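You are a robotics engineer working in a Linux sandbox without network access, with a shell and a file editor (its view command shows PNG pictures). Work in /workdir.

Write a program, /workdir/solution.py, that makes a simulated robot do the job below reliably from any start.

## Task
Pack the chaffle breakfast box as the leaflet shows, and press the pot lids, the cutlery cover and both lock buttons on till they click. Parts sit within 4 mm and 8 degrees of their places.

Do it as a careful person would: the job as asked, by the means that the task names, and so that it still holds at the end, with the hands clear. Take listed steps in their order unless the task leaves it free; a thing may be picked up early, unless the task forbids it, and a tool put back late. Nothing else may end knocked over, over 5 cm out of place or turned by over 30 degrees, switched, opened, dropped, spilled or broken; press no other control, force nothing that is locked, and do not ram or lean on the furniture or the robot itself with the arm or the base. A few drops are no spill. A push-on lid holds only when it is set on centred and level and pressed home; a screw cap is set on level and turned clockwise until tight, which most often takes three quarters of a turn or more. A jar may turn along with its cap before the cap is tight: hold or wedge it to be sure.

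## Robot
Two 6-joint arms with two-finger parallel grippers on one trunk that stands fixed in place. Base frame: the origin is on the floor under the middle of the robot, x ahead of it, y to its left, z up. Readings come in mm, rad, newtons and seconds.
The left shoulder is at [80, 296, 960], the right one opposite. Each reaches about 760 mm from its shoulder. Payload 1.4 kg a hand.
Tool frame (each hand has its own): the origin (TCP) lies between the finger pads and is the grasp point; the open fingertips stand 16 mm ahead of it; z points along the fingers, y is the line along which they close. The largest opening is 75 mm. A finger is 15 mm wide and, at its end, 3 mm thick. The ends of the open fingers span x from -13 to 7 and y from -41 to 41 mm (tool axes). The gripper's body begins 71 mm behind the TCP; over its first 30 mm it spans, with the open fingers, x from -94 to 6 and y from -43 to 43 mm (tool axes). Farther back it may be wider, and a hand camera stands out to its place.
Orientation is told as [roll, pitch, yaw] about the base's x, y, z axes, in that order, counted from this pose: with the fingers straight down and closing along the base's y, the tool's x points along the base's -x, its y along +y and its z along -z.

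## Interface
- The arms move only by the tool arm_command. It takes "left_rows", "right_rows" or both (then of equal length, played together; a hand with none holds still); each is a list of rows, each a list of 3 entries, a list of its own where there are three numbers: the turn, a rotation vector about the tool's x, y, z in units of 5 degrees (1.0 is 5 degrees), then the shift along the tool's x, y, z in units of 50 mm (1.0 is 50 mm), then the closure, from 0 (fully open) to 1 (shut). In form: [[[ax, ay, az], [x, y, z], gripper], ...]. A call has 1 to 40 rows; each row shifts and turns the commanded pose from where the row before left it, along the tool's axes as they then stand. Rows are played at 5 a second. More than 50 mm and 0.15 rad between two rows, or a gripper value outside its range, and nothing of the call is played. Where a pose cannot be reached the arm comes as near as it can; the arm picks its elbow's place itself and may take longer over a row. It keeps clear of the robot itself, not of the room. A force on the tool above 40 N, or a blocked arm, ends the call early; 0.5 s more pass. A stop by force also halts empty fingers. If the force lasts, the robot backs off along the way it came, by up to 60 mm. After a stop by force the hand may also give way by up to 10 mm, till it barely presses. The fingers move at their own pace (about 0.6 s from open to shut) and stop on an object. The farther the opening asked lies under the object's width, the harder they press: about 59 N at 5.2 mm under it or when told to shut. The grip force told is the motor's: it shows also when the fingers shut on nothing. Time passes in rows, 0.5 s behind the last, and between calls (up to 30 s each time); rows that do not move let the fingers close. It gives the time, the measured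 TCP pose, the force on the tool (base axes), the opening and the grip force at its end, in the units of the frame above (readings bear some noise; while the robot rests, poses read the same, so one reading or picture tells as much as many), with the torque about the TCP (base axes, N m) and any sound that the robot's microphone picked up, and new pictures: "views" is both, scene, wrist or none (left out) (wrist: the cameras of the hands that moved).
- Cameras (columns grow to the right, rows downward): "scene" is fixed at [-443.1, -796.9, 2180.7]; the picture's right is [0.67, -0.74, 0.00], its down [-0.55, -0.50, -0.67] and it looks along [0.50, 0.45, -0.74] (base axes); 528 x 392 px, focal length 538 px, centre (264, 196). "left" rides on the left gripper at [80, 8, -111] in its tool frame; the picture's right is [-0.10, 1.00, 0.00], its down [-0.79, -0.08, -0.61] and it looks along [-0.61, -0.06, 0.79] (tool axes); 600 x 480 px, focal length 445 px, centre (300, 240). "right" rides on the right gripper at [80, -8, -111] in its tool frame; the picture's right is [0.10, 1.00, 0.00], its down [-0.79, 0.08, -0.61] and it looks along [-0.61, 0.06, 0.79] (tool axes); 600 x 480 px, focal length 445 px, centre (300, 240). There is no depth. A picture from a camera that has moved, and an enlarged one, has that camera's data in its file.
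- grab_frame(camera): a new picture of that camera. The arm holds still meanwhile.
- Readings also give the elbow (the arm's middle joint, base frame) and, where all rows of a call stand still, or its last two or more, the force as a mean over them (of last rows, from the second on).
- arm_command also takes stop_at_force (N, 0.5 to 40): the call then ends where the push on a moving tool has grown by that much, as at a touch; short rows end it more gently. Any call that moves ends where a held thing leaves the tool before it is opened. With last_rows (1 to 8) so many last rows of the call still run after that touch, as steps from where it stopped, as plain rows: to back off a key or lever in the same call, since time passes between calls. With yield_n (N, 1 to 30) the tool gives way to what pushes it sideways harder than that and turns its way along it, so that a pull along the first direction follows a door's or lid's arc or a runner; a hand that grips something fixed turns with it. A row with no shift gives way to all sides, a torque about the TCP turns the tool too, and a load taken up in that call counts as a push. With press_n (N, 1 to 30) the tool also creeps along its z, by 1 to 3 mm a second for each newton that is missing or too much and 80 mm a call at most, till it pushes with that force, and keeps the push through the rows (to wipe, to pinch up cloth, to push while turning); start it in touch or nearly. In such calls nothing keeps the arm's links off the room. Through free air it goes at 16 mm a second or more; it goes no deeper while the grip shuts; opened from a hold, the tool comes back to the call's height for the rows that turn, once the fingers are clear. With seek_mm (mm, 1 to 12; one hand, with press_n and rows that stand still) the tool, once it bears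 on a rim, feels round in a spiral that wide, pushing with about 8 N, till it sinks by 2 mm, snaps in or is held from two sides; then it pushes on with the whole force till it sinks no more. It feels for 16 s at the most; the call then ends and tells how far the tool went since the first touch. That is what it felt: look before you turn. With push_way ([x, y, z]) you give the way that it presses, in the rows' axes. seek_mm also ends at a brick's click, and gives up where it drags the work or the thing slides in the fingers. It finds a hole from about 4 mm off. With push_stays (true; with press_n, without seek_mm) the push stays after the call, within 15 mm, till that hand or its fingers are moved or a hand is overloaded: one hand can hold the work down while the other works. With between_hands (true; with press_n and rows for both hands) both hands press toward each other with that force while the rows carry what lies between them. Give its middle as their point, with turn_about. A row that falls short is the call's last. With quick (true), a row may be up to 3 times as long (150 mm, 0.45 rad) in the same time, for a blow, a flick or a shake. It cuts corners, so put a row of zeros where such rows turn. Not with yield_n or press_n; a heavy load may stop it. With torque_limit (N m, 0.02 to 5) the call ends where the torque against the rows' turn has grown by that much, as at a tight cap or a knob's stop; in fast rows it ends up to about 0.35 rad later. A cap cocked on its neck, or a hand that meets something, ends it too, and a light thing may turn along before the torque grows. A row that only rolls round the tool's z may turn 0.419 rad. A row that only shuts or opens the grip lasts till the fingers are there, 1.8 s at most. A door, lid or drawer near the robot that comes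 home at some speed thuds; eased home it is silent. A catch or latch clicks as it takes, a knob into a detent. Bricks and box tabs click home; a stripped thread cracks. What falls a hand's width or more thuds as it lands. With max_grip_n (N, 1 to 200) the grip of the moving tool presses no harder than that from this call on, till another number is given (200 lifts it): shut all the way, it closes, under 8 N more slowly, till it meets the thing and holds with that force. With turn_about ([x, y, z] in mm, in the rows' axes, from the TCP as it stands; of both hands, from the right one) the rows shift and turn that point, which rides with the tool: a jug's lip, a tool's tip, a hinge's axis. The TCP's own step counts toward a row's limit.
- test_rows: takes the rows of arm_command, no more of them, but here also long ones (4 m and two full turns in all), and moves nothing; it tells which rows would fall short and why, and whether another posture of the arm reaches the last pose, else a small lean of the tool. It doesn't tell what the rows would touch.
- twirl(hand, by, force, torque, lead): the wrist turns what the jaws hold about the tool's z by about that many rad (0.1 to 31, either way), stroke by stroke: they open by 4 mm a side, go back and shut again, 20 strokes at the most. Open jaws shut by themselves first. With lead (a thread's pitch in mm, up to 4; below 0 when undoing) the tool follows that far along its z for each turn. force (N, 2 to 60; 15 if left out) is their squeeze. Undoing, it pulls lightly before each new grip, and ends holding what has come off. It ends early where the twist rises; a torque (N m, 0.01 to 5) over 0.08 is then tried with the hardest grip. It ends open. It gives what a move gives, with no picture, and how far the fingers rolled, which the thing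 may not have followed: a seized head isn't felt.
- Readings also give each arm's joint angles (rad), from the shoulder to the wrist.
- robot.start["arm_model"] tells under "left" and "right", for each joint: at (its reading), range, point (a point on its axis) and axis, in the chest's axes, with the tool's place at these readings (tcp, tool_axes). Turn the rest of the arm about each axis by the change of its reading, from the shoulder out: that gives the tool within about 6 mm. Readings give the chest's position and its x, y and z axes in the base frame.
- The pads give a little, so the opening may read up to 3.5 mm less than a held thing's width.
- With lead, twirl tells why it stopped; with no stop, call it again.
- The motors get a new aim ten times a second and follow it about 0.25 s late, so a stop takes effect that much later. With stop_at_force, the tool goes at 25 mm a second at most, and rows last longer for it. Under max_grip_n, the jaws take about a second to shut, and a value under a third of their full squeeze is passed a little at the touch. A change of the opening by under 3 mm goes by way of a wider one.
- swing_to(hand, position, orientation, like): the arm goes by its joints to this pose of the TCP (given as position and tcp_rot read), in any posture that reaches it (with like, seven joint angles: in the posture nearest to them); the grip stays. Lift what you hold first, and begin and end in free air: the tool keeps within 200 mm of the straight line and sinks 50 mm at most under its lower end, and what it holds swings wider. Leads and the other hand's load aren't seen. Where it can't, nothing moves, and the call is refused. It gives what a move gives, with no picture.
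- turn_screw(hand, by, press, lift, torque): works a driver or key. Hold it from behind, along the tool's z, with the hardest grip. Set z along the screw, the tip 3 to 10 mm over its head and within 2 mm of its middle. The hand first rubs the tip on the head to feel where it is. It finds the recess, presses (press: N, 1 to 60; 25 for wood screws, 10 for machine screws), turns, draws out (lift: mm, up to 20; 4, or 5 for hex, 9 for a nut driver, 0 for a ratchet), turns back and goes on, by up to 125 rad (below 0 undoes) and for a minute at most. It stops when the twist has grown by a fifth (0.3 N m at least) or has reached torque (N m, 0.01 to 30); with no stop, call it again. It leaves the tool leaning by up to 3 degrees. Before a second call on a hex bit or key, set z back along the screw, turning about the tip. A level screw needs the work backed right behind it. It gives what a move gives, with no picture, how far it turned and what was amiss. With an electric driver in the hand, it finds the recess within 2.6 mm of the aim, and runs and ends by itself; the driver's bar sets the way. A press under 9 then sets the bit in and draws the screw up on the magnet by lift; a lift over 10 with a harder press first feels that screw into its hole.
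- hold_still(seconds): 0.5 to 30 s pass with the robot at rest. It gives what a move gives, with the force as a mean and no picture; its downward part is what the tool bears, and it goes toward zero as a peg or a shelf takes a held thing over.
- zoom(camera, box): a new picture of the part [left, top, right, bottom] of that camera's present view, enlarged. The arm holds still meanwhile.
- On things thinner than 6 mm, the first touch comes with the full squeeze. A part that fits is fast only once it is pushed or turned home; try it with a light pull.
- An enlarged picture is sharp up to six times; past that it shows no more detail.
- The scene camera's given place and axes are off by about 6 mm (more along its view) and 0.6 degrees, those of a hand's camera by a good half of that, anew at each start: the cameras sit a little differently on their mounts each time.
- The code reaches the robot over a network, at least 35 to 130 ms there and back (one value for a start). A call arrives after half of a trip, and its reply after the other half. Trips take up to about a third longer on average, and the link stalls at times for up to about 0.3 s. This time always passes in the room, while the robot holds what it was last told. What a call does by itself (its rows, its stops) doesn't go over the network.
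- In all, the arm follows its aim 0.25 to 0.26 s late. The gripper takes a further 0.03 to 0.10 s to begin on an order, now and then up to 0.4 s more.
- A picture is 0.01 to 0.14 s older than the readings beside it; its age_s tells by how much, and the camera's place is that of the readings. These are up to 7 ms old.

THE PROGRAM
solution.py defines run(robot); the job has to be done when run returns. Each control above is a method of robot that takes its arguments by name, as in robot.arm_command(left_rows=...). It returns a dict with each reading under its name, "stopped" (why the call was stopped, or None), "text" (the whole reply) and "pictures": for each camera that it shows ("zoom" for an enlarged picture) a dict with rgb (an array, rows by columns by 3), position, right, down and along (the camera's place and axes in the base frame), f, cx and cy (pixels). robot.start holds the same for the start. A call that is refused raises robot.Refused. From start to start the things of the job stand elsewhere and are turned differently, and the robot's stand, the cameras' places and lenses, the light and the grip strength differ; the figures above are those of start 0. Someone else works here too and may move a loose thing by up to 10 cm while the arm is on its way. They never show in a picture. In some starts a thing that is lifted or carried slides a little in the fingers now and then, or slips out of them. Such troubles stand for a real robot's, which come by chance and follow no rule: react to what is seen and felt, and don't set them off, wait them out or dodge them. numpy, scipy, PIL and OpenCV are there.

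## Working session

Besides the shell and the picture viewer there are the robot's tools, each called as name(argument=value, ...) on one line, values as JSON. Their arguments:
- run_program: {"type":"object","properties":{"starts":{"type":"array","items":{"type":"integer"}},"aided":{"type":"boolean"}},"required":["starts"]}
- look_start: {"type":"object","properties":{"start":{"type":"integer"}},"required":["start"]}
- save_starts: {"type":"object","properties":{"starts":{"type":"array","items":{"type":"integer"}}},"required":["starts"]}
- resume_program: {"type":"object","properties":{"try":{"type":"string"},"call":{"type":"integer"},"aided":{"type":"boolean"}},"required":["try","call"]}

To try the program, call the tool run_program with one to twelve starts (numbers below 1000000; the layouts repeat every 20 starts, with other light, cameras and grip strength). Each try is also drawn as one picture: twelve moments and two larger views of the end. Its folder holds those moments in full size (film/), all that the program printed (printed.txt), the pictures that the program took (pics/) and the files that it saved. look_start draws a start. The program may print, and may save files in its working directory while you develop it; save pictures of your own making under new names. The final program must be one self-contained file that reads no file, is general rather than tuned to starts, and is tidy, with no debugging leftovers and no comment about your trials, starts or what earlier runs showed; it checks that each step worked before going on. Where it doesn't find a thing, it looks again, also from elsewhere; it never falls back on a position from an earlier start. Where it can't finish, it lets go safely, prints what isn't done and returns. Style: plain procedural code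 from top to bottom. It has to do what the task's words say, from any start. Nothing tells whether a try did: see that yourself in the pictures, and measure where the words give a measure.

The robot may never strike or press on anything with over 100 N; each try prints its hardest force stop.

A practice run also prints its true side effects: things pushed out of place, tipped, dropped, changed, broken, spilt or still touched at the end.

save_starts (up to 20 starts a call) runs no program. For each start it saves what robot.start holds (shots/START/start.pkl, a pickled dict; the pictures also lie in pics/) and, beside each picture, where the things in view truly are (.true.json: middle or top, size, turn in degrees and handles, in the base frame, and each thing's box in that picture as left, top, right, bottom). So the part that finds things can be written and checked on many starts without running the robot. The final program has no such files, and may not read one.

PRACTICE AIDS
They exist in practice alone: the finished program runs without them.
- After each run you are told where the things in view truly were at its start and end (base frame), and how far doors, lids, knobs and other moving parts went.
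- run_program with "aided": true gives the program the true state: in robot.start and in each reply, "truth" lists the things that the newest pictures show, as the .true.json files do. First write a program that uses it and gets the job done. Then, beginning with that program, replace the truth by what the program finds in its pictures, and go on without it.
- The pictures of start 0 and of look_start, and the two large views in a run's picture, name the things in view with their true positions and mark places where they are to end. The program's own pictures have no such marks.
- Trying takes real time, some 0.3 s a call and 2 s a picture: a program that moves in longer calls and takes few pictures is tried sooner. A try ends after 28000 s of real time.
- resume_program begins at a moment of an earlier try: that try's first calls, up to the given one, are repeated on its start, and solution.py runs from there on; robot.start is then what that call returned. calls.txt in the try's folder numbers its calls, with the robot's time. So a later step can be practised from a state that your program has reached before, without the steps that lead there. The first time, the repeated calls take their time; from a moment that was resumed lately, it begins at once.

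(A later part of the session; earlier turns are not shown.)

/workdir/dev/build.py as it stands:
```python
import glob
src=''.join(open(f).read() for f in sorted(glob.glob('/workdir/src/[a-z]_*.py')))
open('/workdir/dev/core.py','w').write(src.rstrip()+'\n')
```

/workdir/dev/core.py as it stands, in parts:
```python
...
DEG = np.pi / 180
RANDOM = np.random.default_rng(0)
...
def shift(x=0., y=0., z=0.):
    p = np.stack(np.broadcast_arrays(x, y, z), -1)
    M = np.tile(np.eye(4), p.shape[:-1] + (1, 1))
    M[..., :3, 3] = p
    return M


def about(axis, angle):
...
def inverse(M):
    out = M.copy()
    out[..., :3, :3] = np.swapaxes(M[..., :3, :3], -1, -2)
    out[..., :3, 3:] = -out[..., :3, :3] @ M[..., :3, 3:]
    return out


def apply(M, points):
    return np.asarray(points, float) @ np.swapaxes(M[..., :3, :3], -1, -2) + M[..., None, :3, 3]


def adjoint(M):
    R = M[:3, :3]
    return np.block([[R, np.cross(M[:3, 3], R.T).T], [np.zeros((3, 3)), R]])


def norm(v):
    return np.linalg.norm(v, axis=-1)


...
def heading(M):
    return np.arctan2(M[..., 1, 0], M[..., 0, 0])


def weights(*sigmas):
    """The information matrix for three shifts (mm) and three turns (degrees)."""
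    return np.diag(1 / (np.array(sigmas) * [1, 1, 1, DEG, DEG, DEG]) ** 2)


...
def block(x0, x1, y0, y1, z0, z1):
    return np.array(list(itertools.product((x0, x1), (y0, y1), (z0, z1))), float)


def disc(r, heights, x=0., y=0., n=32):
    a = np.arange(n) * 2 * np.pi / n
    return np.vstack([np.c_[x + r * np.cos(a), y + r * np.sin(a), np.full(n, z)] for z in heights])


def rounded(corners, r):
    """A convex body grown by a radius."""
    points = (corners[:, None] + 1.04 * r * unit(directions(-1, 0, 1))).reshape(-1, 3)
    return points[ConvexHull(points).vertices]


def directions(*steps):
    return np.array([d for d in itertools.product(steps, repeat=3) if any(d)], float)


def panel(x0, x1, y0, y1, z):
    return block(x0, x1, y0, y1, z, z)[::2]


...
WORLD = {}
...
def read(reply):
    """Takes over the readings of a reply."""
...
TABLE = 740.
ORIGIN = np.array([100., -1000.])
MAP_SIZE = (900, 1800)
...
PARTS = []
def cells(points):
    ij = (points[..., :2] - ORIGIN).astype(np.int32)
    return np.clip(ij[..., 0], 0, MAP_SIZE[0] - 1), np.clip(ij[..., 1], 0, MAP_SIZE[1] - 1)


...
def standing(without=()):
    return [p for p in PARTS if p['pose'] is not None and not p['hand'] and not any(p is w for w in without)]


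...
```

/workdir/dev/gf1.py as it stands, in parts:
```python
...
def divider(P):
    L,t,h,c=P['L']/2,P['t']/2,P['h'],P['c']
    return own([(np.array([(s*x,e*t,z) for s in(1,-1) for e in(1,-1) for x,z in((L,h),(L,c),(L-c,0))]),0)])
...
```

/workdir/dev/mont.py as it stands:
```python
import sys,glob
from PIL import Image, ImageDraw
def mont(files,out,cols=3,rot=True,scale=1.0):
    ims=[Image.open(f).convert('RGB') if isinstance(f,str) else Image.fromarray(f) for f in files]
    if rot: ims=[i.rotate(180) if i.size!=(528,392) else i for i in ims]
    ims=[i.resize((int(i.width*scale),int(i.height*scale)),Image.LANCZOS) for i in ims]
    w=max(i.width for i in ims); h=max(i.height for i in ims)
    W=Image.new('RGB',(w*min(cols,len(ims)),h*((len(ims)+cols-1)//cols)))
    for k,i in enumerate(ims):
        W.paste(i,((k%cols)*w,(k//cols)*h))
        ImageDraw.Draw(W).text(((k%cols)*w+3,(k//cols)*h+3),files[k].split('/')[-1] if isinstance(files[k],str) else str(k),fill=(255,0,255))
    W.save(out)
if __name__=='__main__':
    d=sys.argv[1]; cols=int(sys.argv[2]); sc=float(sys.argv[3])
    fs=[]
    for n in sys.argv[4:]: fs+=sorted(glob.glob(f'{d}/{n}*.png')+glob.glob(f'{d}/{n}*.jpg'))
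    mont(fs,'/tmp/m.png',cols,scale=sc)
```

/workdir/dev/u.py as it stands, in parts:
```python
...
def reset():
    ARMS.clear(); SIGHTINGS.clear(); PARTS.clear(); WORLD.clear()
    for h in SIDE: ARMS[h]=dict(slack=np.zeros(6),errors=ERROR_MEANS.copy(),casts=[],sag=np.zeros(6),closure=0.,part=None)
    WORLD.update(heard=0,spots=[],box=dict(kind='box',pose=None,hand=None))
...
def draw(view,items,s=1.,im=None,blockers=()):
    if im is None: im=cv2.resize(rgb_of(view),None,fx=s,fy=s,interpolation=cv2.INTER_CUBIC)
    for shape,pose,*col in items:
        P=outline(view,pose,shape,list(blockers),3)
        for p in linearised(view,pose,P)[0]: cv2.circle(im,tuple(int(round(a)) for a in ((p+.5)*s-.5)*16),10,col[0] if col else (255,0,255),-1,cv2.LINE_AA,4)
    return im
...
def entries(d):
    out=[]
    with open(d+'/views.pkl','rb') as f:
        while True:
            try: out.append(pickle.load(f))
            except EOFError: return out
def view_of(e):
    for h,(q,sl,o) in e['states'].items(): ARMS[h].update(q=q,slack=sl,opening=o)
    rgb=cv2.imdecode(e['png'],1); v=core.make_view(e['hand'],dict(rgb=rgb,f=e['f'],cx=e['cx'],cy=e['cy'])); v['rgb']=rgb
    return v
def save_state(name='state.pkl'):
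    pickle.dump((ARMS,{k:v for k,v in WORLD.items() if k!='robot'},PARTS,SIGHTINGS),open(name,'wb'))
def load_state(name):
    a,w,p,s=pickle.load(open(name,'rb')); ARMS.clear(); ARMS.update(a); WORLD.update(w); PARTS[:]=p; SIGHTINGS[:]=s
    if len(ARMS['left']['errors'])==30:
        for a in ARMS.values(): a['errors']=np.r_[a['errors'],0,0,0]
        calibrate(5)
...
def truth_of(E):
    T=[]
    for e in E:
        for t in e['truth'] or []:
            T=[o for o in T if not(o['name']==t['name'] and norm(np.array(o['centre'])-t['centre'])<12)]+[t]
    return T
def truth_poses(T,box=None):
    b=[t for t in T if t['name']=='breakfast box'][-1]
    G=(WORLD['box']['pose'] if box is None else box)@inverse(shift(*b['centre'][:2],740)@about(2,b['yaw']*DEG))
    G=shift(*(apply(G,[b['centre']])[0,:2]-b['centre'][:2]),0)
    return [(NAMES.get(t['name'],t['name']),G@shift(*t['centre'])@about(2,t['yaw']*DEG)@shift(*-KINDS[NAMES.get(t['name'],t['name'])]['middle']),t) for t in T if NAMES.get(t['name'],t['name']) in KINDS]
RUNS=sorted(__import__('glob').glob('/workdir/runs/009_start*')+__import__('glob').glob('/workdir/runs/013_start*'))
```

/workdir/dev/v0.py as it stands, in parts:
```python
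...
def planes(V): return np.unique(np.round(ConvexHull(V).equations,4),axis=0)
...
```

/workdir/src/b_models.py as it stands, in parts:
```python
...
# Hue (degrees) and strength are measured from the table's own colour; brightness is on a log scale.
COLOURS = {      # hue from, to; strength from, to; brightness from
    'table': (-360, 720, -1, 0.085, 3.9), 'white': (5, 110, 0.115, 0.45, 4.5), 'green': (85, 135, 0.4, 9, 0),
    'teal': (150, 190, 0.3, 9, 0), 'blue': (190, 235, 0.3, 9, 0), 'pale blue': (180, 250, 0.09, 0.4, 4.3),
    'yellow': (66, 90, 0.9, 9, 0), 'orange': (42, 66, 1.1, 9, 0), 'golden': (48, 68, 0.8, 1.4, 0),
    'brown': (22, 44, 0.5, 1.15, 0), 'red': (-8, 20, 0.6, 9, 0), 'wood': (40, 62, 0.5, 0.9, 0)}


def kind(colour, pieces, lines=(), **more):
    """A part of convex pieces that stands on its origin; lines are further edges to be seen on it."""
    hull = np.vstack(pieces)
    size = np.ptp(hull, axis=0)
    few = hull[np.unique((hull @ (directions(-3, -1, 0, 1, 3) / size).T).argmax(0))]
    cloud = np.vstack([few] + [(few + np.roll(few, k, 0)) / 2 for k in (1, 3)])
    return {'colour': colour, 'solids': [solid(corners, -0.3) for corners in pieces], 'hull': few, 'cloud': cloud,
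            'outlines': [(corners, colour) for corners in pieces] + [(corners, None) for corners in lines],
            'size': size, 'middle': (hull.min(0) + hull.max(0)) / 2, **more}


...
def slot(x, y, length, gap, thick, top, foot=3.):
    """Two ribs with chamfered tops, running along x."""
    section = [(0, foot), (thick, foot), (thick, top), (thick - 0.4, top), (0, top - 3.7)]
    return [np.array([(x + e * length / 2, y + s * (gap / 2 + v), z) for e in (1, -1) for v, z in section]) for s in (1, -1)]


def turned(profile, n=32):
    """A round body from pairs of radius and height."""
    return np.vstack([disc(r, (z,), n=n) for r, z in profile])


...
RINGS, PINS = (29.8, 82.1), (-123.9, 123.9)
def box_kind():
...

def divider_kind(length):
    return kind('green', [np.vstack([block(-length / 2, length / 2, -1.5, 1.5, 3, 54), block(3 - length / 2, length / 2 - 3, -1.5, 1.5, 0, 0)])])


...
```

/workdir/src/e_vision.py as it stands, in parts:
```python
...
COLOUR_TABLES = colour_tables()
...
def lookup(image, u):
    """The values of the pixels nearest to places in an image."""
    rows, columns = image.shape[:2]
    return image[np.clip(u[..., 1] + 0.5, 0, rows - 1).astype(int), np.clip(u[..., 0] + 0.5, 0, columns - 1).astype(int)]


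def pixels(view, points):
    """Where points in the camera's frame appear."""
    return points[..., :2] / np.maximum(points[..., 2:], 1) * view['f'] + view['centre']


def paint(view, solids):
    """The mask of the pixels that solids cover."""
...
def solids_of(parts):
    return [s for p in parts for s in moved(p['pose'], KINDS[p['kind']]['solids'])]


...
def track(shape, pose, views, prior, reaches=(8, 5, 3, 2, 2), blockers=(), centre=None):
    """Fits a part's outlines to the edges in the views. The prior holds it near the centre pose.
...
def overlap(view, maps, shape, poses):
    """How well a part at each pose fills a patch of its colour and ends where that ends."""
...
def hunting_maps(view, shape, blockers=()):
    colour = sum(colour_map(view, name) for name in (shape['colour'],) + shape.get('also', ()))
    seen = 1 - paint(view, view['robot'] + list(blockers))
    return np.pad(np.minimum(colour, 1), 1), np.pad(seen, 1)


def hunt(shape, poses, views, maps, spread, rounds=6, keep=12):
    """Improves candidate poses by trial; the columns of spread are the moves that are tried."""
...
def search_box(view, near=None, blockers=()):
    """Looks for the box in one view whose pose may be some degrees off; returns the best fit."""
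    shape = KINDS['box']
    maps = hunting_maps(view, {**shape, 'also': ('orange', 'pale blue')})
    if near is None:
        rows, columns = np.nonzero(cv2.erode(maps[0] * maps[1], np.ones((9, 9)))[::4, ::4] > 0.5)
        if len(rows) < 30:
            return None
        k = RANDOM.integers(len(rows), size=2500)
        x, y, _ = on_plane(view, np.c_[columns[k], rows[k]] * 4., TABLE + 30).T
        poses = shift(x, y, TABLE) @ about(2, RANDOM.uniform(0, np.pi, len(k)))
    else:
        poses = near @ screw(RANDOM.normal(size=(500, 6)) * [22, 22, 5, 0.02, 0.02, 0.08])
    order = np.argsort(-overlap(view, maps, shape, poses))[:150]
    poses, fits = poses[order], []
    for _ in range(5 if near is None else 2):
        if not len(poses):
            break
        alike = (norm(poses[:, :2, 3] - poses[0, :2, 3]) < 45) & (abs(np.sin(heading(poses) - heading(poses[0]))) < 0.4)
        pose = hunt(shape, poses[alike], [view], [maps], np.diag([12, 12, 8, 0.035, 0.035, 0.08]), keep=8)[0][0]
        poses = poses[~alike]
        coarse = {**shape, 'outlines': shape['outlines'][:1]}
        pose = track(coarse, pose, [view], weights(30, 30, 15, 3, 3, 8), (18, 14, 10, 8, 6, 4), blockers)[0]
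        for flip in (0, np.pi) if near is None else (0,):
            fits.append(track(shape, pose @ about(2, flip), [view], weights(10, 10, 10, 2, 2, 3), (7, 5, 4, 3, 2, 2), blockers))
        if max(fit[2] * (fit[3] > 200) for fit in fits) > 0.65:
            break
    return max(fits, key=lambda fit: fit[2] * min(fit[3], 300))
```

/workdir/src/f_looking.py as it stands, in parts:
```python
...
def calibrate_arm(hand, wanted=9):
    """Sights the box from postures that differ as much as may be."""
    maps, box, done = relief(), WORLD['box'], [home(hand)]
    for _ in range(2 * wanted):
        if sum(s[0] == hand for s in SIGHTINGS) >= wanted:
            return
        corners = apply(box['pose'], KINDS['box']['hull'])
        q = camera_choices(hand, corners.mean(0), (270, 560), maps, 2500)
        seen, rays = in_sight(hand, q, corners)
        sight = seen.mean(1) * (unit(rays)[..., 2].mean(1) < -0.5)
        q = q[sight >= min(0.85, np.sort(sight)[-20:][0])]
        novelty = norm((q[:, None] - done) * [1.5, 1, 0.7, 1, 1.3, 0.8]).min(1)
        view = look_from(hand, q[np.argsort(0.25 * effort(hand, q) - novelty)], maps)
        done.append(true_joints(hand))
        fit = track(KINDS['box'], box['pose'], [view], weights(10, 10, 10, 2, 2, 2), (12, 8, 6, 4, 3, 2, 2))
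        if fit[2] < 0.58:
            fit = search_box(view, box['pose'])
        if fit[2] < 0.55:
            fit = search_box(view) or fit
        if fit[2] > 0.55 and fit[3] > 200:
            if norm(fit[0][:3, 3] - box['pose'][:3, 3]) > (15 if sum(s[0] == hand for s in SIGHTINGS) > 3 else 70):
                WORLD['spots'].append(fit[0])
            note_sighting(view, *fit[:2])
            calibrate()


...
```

```bash
cd /workdir && python3 - <<'EOF'
import re
s=open('src/b_models.py').read()
a=s.index("COLOURS = {"); b=s.index("def kind(")
s=s[:a]+'''COLOURS = {      # hue from, to; strength from, to; brightness from
    'table': (-360, 720, -1, 0.085, 3.9), 'white': (25, 85, 0.115, 0.38, 4.3), 'green': (92, 130, 0.4, 9, 0),
    'teal': (155, 185, 0.3, 9, 0), 'blue': (192, 230, 0.32, 9, 0), 'pale blue': (175, 240, 0.085, 0.33, 4.3),
    'yellow': (67, 90, 0.7, 9, 0), 'orange': (39, 66, 0.82, 9, 0), 'golden': (46, 67, 0.7, 1.25, 0),
    'brown': (21, 42, 0.42, 0.98, 0), 'red': (-8, 20, 0.55, 9, 0), 'wood': (44, 66, 0.42, 0.85, 0)}


'''+s[b:]
s=s.replace('''def kind(colour, pieces, lines=(), **more):
    """A part of convex pieces that stands on its origin; lines are further edges to be seen on it."""
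    hull = np.vstack(pieces)
    size = np.ptp(hull, axis=0)
''','''def kind(colour, pieces, lines=(), spin=None, flip=True, lying=(), **more):
    """A part of convex pieces that stands on its origin; lines are further edges to be seen on it.

    It looks alike when turned about its spin axis, and with flip when turned end for end.
    It can also lie rolled over by the angles in lying.
    """
    hull = np.vstack(pieces)
    size, middle = np.ptp(hull, axis=0), (hull.min(0) + hull.max(0)) / 2
    alike = about(2, np.array([0, np.pi] if flip and spin != 2 else [0.]))
    if spin is not None:
        alike = (alike[:, None] @ shift(*middle) @ about(spin, np.arange(0, 360, 5) * DEG) @ shift(*-middle)).reshape(-1, 4, 4)
    rests = about(0, np.array([0., *lying]) * DEG) @ shift(*-middle)
    rests[:, 2, 3] -= apply(rests, hull)[..., 2].min(1)
''').replace("""            'size': size, 'middle': (hull.min(0) + hull.max(0)) / 2, **more}""","""            'size': size, 'middle': middle, 'alike': alike, 'rests': rests, **more}""")
a=s.index("def divider_kind"); 
s=s[:a]+'''def divider(length):
    return np.vstack([block(-length / 2, length / 2, -1.5, 1.5, 3, 54), block(3 - length / 2, length / 2 - 3, -1.5, 1.5, 0, 0)])


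def chaffle_kind():
    a = np.linspace(0, np.pi, 17)
    return kind('golden', [np.vstack([np.c_[r * np.cos(a), np.full(17, y), r * np.sin(a)]
                                      for r, y in ((44.3, -6.45), (46.6, -2.8), (46.6, 2.8), (44.3, 6.45))])], lying=[90])


def sausage_kind():
    profile = [(r, s * x) for s in (1, -1) for r, x in ((9.9, 37.5), (7.5, 44), (2.9, 46.3))]
    return kind('brown', [turned(profile, 16)[:, ::-1] + [0, 0, 9.7]], spin=0)


def lid_kind():
    tabs = [block(s * 110.7, s * 134.4, -13.7, 13.7, 0, 4.9) for s in (1, -1)]
    plate, tray = block(-111.2, 111.2, -82.9, 82.9, 0, 4.2), block(-78.1, 78.1, -24.9, 24.9, 4.2, 16.7)
    walls = [block(-78.1, 78.1, y - 1.35, y + 1.35, 4.2, 16.7) for y in (-23.55, 0, 23.55)]
    walls += [block(s * 75.4, s * 78.1, -24.9, 24.9, 4.2, 16.7) for s in (1, -1)]
    lines = [tray, tray[1::2]] + [disc(4.1, (4.9,), x) for x in PINS] + [panel(-75.4, 75.4, s * 1.35, s * 22.2, 16.7) for s in (1, -1)]
    return kind('teal', [plate] + tabs + walls, outlines=[(c, 'teal') for c in [plate] + tabs] + [(c, None) for c in lines], hull=plate)


def cutlery_kind(colour, head):
    pieces = [rounded(block(-69.5, 19.5, -3.9, 3.9, 1.5, 7.5), 1.5), block(20, 37, -3.2, 3.2, 0.3, 4), head]
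    return kind(colour, pieces, flip=False, hull=block(-71, 71, -5.4, 5.4, 0, 8))


def rack_kind():
    ribs = [rib for y in (-48, -16, 16, 48) for rib in slot(0, y, 60, 16, 2.5, 22, 6)]
    base = block(-50.5, 50.5, -63, 63, 0, 6)
    return kind('white', [base] + ribs, outlines=[(base, 'white')] + [(rib, None) for rib in ribs])


STAND = [block(-60, 60, -48, 48, 0, 8)] + [rib for y in (-32, 0, 32) for rib in slot(0, y, 83, 4, 4, 24, 8)]
IN_STAND = [('long divider', shift(0, 32, 8)), ('short divider', shift(0, 0, 8)), ('short divider', shift(0, -32, 8))]
KINDS = {
    'box': box_kind(), 'rack': rack_kind(), 'stand': kind('wood', STAND),
    'board': kind('wood', [block(-57, 57, -44, 44, 0, 9)]),
    'long divider': kind('green', [divider(157)], lying=[90]), 'short divider': kind('green', [divider(103)], lying=[90]),
    'dividers': kind('green', [divider(length) + [0, y, 8] for length, y in ((157, 32), (103, 0), (103, -32))], flip=False),
    'sausage': sausage_kind(), 'chaffle': chaffle_kind(), 'lid': lid_kind(),
    'ice pack': kind('blue', [rounded(block(-41.7, 41.7, -7.2, 7.2, 4.3, 48.7), 4.3)], lying=[90]),
    'syrup pot': kind('orange', [disc(19.2, (0, 37.6))], [disc(17.7, (37.6,))], spin=2, also=('brown', 'wood')),
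    'cheese pot': kind('pale blue', [disc(19.2, (0, 37.6))], [disc(17.7, (37.6,))], spin=2, also=('white',)),
    'pot lid': kind('green', [turned([(22.7, 0), (22.7, 8.8), (22.1, 10.5)])], spin=2),
    'button': kind('red', [turned([(10, 0), (10, 12.4), (9.55, 14.3)], 24)], spin=2),
    'fork': cutlery_kind('yellow', block(35.3, 71, -9, 9, 0.5, 3.5)),
    'spoon': cutlery_kind('orange', disc(1, (1.5, 4.5)) * [18, 9, 1] + [53, 0, 0]),
    'cover': kind('white', [block(-82.4, 82.4, -28.8, 28.8, 0, 11.3)])}
KINDS['dividers']['rests'] = np.eye(4)[None]

'''
open('src/b_models.py','w').write(s)

s=open('src/e_vision.py').read()
s=s.replace("""    shape = KINDS['box']
    maps = hunting_maps(view, {**shape, 'also': ('orange', 'pale blue')})
""","""    shape, view = KINDS['box'], {**view, 'slop': np.zeros((6, 6))}
    maps = hunting_maps(view, shape)
""")
open('src/e_vision.py','w').write(s)
s=open('src/f_looking.py').read()
s=s.replace("fit = track(KINDS['box'], box['pose'], [view], weights","fit = track(KINDS['box'], box['pose'], [{**view, 'slop': np.zeros((6, 6))}], weights")
open('src/f_looking.py','w').write(s)
EOF
cat > src/g_finding.py <<'EOF'


# ---------------------------------------------------------------- finding the parts

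def centre_of(part):
    return apply(part['pose'], [KINDS[part['kind']]['middle']])[0]


def sees(view, points, mask):
    """The colour codes at points, and whether the points lie in the part of the picture that the mask marks."""
    X = apply(inverse(view['pose']), points)
    u = pixels(view, X)
    return lookup(view['codes'], u), lookup(np.pad(mask, 1), u + 1) * (X[..., 2] > 50) * (X[..., 2] < 750)


def votes(views, points, colours, others=()):
    """The share of the views that show one of the colours at each point, and the number of views."""
    share, count = np.zeros(points.shape[:-1], np.float32), np.zeros(points.shape[:-1], np.float32)
    for view in views:
        codes, seen = sees(view, points, 1 - paint(view, view['robot'] + solids_of(others)))
        share += seen * np.minimum(sum(COLOUR_TABLES[colour][codes] for colour in colours), 1)
        count += seen
    return share / (count + 0.3), count


def grid(low, high, z, step):
    x, y = np.meshgrid(np.arange(low[0], high[0], step), np.arange(low[1], high[1], step), indexing='ij')
    return np.stack([x, y, np.full(x.shape, z)], -1)


def seeds(shape, views, low, high, others, count):
    """The spots at which the views agree on a patch of a part's colour."""
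    height = apply(shape['rests'][0], [shape['middle']])[0, 2]
    sigma, best = np.sort(shape['size'])[1] / 20, 0
    for z in (4., 0.6 * height + 4, 1.5 * height):
        points = grid(low, high, TABLE + z, 5.)
        share = votes(views, points, [shape['colour']], others)[0]
        best = np.maximum(best, cv2.GaussianBlur(share, (0, 0), sigma) - 0.7 * cv2.GaussianBlur(share, (0, 0), 3 * sigma + 2))
    best, found = best * on_table(points), []
    while len(found) < count and best.max() > 0.04:
        found.append(points.reshape(-1, 3)[best.argmax()] * [1, 1, 0] + [0, 0, TABLE + height])
        best[norm((points - found[-1])[..., :2]) < 0.3 * shape['size'][0] + 14] = 0
    return found


def on_table(points):
    return WORLD['table'][cells(points)] > 0


def best_views(views, point, count=5):
    """The nearest views that show a point."""
    around = point + 12 * directions(-1, 1)
    shown = [v for v in views if sees(v, around, 1 - paint(v, v['robot']))[1].mean() > 0.6]
    return sorted(shown, key=lambda v: norm(v['pose'][:3, 3] - point))[:count]


def in_front(view, point, others):
    """The solids of the parts that may hide a point."""
    eye = view['pose'][:3, 3]
    return solids_of([p for p in others if norm((centre_of(p) - eye)[:2]) < norm((point - eye)[:2]) and centre_of(p)[2] > TABLE + 13])


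def near(point, others, distance=260):
    return [p for p in others if norm(centre_of(p) - point) < distance]


def at_rest(shape, pose):
    """The nearest pose in which the part rests on the table."""
    poses = (pose @ shape['alike'])[:, None] @ inverse(shape['rests'])
    i, k = np.unravel_index((poses[..., 2, 2] - 1e-6 * np.arange(len(poses))[:, None]).argmax(), poses.shape[:2])
    x, y, _ = apply(pose, [shape['middle']])[0]
    rest = about(2, heading(poses[i, k])) @ shape['rests'][k]
    return shift(x, y, TABLE) @ shift(*-apply(rest, [shape['middle']])[0] * [1, 1, 0]) @ rest, pose @ shape['alike'][i]


def prior_at(pose, point, frame, *sigmas):
    """A prior for a pose, with spreads along the axes of a frame and turns about a point of the part."""
    axes = frame.copy()
    axes[:3, 3] = apply(pose, [point])[0]
    change = adjoint(inverse(axes) @ pose)
    return change.T @ weights(*sigmas) @ change


def fit_loose(shape, pose, views, blockers, reaches=(7, 5, 4, 3, 2, 2)):
    """Tracks a part that lies about; if it then seems to rest on the table, it is fitted so."""
    fit = track(shape, pose, views, prior_at(pose, shape['middle'], np.eye(4), 8, 8, 4, 5, 5, 8), reaches, blockers)
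    rest, pose = at_rest(shape, fit[0])
    if abs(apply(pose, shape['hull']) - apply(rest, shape['hull']))[:, 2].max() < 5.5:
        flat = track(shape, rest, views, prior_at(rest, shape['middle'], np.eye(4), 8, 8, 0.3, 0.2, 0.2, 8), (4, 3, 2, 2), blockers)
        if flat[2] > fit[2] - 0.1:
            return flat
    return (pose, *fit[1:])


def fit_at(shape, seed, views, others):
    """The best fit of a part near a spot: its pose, and a mark up to 1 for how well it agrees with the views."""
    views, others = best_views(views, seed), near(seed, others)
    if not views:
        return None, 0.
    maps = [hunting_maps(view, shape, in_front(view, seed, others)) for view in views]
    n, size = 500 if shape['size'][0] > 50 else 150, shape['size'][0]
    x, y = seed[:2, None] + RANDOM.normal(size=(2, n)) * (4 + 0.09 * size)
    lift = RANDOM.uniform(-12, 10, n).clip(0)
    poses = shift(x, y, TABLE + lift) @ about(2, RANDOM.uniform(0, 2 * np.pi, n)) @ RANDOM.choice(shape['rests'], n)
    spread = adjoint(shift(*shape['middle'])) * [2 + 0.04 * size, 3, 2.5, 0.07, 0.05, 0.1]
    poses, scores = hunt(shape, poses, views, maps, spread, rounds=5, keep=8)
    if scores[0] < 0.12 * len(views):
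        return None, 0.
    tries = [poses[0]] + ([poses[0] @ about(2, np.pi)] if len(shape['alike']) == 1 else [])
    pose, _, support, count = max((fit_loose(shape, pose, views, solids_of(others)) for pose in tries), key=lambda fit: fit[2])
    filled = sum(overlap(view, m, shape, pose[None])[0] for view, m in zip(views, maps)) / (len(views) + 0.3)
    return pose, (support * count / (count + 10) + filled / 0.7) / 2


def clashes(shape, pose, others):
    """Whether a part at this pose would be inside another."""
    core = apply(pose, shape['middle'] + 0.5 * (shape['cloud'] - shape['middle']))
    return any(((core @ planes[:, :3].T + planes[:, 3]).max(1) < 3).mean() > 0.25 for planes, _ in solids_of(others))


def find(name, views, low, high, wanted=1):
    """The poses of up to so many parts of a kind that are not yet known, the surest first."""
    shape, others, found = KINDS[name], standing(), []
    fits = [fit_at(shape, seed, views, others) for seed in seeds(shape, views, low, high, others, wanted + 3)]
    WORLD['marks'] = [(round(m, 2), None if p is None else p[:3, 3].round()) for p, m in fits]
    for pose, mark in sorted(fits, key=lambda fit: -fit[1]):
        if mark > 0.45 and len(found) < wanted and not clashes(shape, pose, others + found):
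            found.append(dict(kind=name, pose=pose))
    return [part['pose'] for part in found]


def map_table(views):
    """Marks how far the table reaches."""
    points = grid(ORIGIN + 2, ORIGIN + MAP_SIZE, TABLE, 4.)
    share, count = votes(views, points, ['table'])
    bare = cv2.morphologyEx(((share > 0.45) & (count > 0)).astype(np.uint8), cv2.MORPH_OPEN, np.ones((5, 5)))
    _, labels, stats, _ = cv2.connectedComponentsWithStats(bare)
    corners = cv2.convexHull(cv2.findNonZero((labels == 1 + stats[1:, 4].argmax()).astype(np.uint8)))
    WORLD['table'] = cv2.resize(cv2.fillConvexPoly(np.zeros_like(bare), corners, 1), MAP_SIZE[::-1], interpolation=cv2.INTER_NEAREST)
    WORLD['bare'] = share, count
EOF
cd dev && python3 build.py && cat > d1.py <<'EOF'
from u import *
import sys
ORDER=[('dividers',1),('lid',1),('ice pack',1),('cover',1),('rack',1),('board',1),('cheese pot',1),('syrup pot',1),('fork',1),('spoon',1),('chaffle',4),('sausage',2),('pot lid',2),('button',2)]
for d in [r for r in RUNS if len(sys.argv)<2 or r.split('start')[1] in sys.argv[1:]]:
    reset(); load_state(d+'/state2.pkl'); E=entries(d); TP=truth_poses(truth_of(E)); PARTS[:]=[WORLD['box']]
    V=[view_of(e) for e in E if e['tag']=='survey']; t0=time.time()
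    map_table(V); y=WORLD['box']['pose'][1,3]; print(d)
    for name,n in ORDER:
        t=time.time(); P=find(name,V,(230,y-560),(860,y+640),n); msg=''
        for p in P:
            new=[('stand',p)]+[(k,p@M) for k,M in IN_STAND] if name=='dividers' else [(name,p)]
            for k,M in new:
                PARTS.append(dict(kind=k,pose=M,hand=None)); c=centre_of(PARTS[-1])
                T=[apply(Q,[KINDS[k]['middle']])[0]-c for kk,Q,_ in TP if kk==k]
                if T: msg+=' '+str(min(T,key=norm).round(1))
        print('  %-11s %d/%d %.1fs'%(name,len(P),n,time.time()-t),[m for m,_ in WORLD['marks']],msg)
    print('  total',time.time()-t0)
    save_state(d+'/state3.pkl')
    ims=[draw(v,[(KINDS[p['kind']],p['pose']) for p in PARTS]) for v in V]
    mont(ims[:12],'/tmp/m.png',4,scale=0.8)
EOF
python3 d1.py 0 5
```

```text
/workdir/runs/013_start0
  dividers    1/1 2.4s [np.float64(0.67), np.float64(0.74), np.float64(0.42), 0.0]  [ 2.  -1.3  0.3] [ 2.2 -1.6  0.3] [ 2.3 -0.8  0.2]
  lid         1/1 2.4s [np.float64(0.83), np.float64(0.8), np.float64(0.75), np.float64(0.8)]  [2.  2.1 4.4]
  ice pack    1/1 2.2s [np.float64(0.82), np.float64(0.64), np.float64(0.7), np.float64(0.88)]  [ 2.6  0.7 -0.6]
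  cover       1/1 1.9s [np.float64(0.83), np.float64(0.41), np.float64(0.48), np.float64(0.83)] 
  rack        1/1 2.3s [np.float64(0.66), np.float64(0.72), np.float64(0.53), np.float64(0.32)] 
  board       1/1 2.1s [np.float64(0.85), np.float64(0.85), np.float64(0.88), 0.0] 
  cheese pot  1/1 2.0s [np.float64(0.53), np.float64(0.49), np.float64(0.53), np.float64(0.43)]  [2.  1.3 0.3]
  syrup pot   1/1 1.9s [np.float64(0.53), np.float64(0.3), np.float64(0.27), np.float64(0.28)]  [4.4 0.9 3.4]
  fork        1/1 1.8s [np.float64(0.55), np.float64(0.51), np.float64(0.69)]  [4.5 2.5 1.6]
  spoon       1/1 2.2s [np.float64(0.53), np.float64(0.37), np.float64(0.32), np.float64(0.64)]  [ 5.5  2.9 -0.5]
  chaffle     4/4 3.4s [np.float64(0.7), np.float64(0.51), np.float64(0.77), np.float64(0.72), np.float64(0.69), np.float64(0.38), np.float64(0.42)]  [ 1.3 -0.1  3.4] [ 2.2 -0.5 -0.1] [ 2.1 -1.  -0.3] [ 2.4 -0.7 -0.2]
  sausage     2/2 3.0s [np.float64(0.77), np.float64(0.8), np.float64(0.72), 0.0, 0.0]  [ 2.9 -2.   0. ] [3.5 0.6 0.1]
  pot lid     2/2 2.7s [np.float64(0.83), np.float64(0.85), np.float64(0.83), np.float64(0.85), np.float64(0.83)]  [-72.7 279.4   4.2] [ 2.2  0.3 -0. ]
  button      2/2 2.1s [np.float64(0.73), np.float64(0.83), np.float64(0.69), np.float64(0.59), 0.0] 
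  total 32.67966294288635
/workdir/runs/013_start5
  dividers    1/1 2.4s [np.float64(0.63), np.float64(0.37), np.float64(0.4), 0.0]  [ 0.9 -0.7 12.8] [-1.6 -1.4  0.2] [ -4.2  -1.2 -12.3]
  lid         1/1 3.3s [np.float64(0.72), np.float64(0.76), np.float64(0.72), np.float64(0.77)]  [3.  1.8 0.2]
  ice pack    1/1 2.5s [np.float64(0.8), np.float64(0.81), np.float64(0.83), np.float64(0.82)]  [ 1.5 -3.2  4.9]
  cover       1/1 2.3s [np.float64(0.78), np.float64(0.8), np.float64(0.38), np.float64(0.46)]  [ 4.1 -0.4  0.6]
  rack        1/1 2.2s [np.float64(0.7), np.float64(0.73), np.float64(0.7), np.float64(0.27)] 
  board       1/1 2.0s [np.float64(0.83), np.float64(0.83), np.float64(0.78), np.float64(0.83)] 
  cheese pot  1/1 2.0s [np.float64(0.48), np.float64(0.48), np.float64(0.48), 0.0]  [ 4.5 -2.1  4.8]
  syrup pot   1/1 2.1s [np.float64(0.72), np.float64(0.31), np.float64(0.24), np.float64(0.33)]  [ 5.3 -0.5  0.3]
  fork        1/1 1.5s [np.float64(0.52), np.float64(0.7)]  [ 3.6 -0.1 -0.5]
  spoon       1/1 3.1s [np.float64(0.48), np.float64(0.27), np.float64(0.34), np.float64(0.36)]  [ 7.  -9.  -4.2]
  chaffle     4/4 3.0s [np.float64(0.74), np.float64(0.74), np.float64(0.77), np.float64(0.69), np.float64(0.69), np.float64(0.43), np.float64(0.3)]  [ 1.9 -4.7  6.1] [ 3.4 -0.6  2.5] [ 2.  -0.3  4.2] [ 4.9 -1.6 -0.2]
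  sausage     2/2 2.5s [np.float64(0.76), np.float64(0.75), np.float64(0.73), np.float64(0.83), 0.0]  [ 3.3 -1.2  0.1] [ 1.8 -1.4  5.9]
  pot lid     2/2 2.3s [np.float64(0.84), np.float64(0.84), np.float64(0.85), np.float64(0.79), np.float64(0.84)]  [ 4.3 -1.9 -0.2] [ 4.6 -1.  -0.2]
  button      2/2 2.4s [np.float64(0.77), np.float64(0.77), 0.0, 0.0, 0.0] 
  total 34.04589605331421
```

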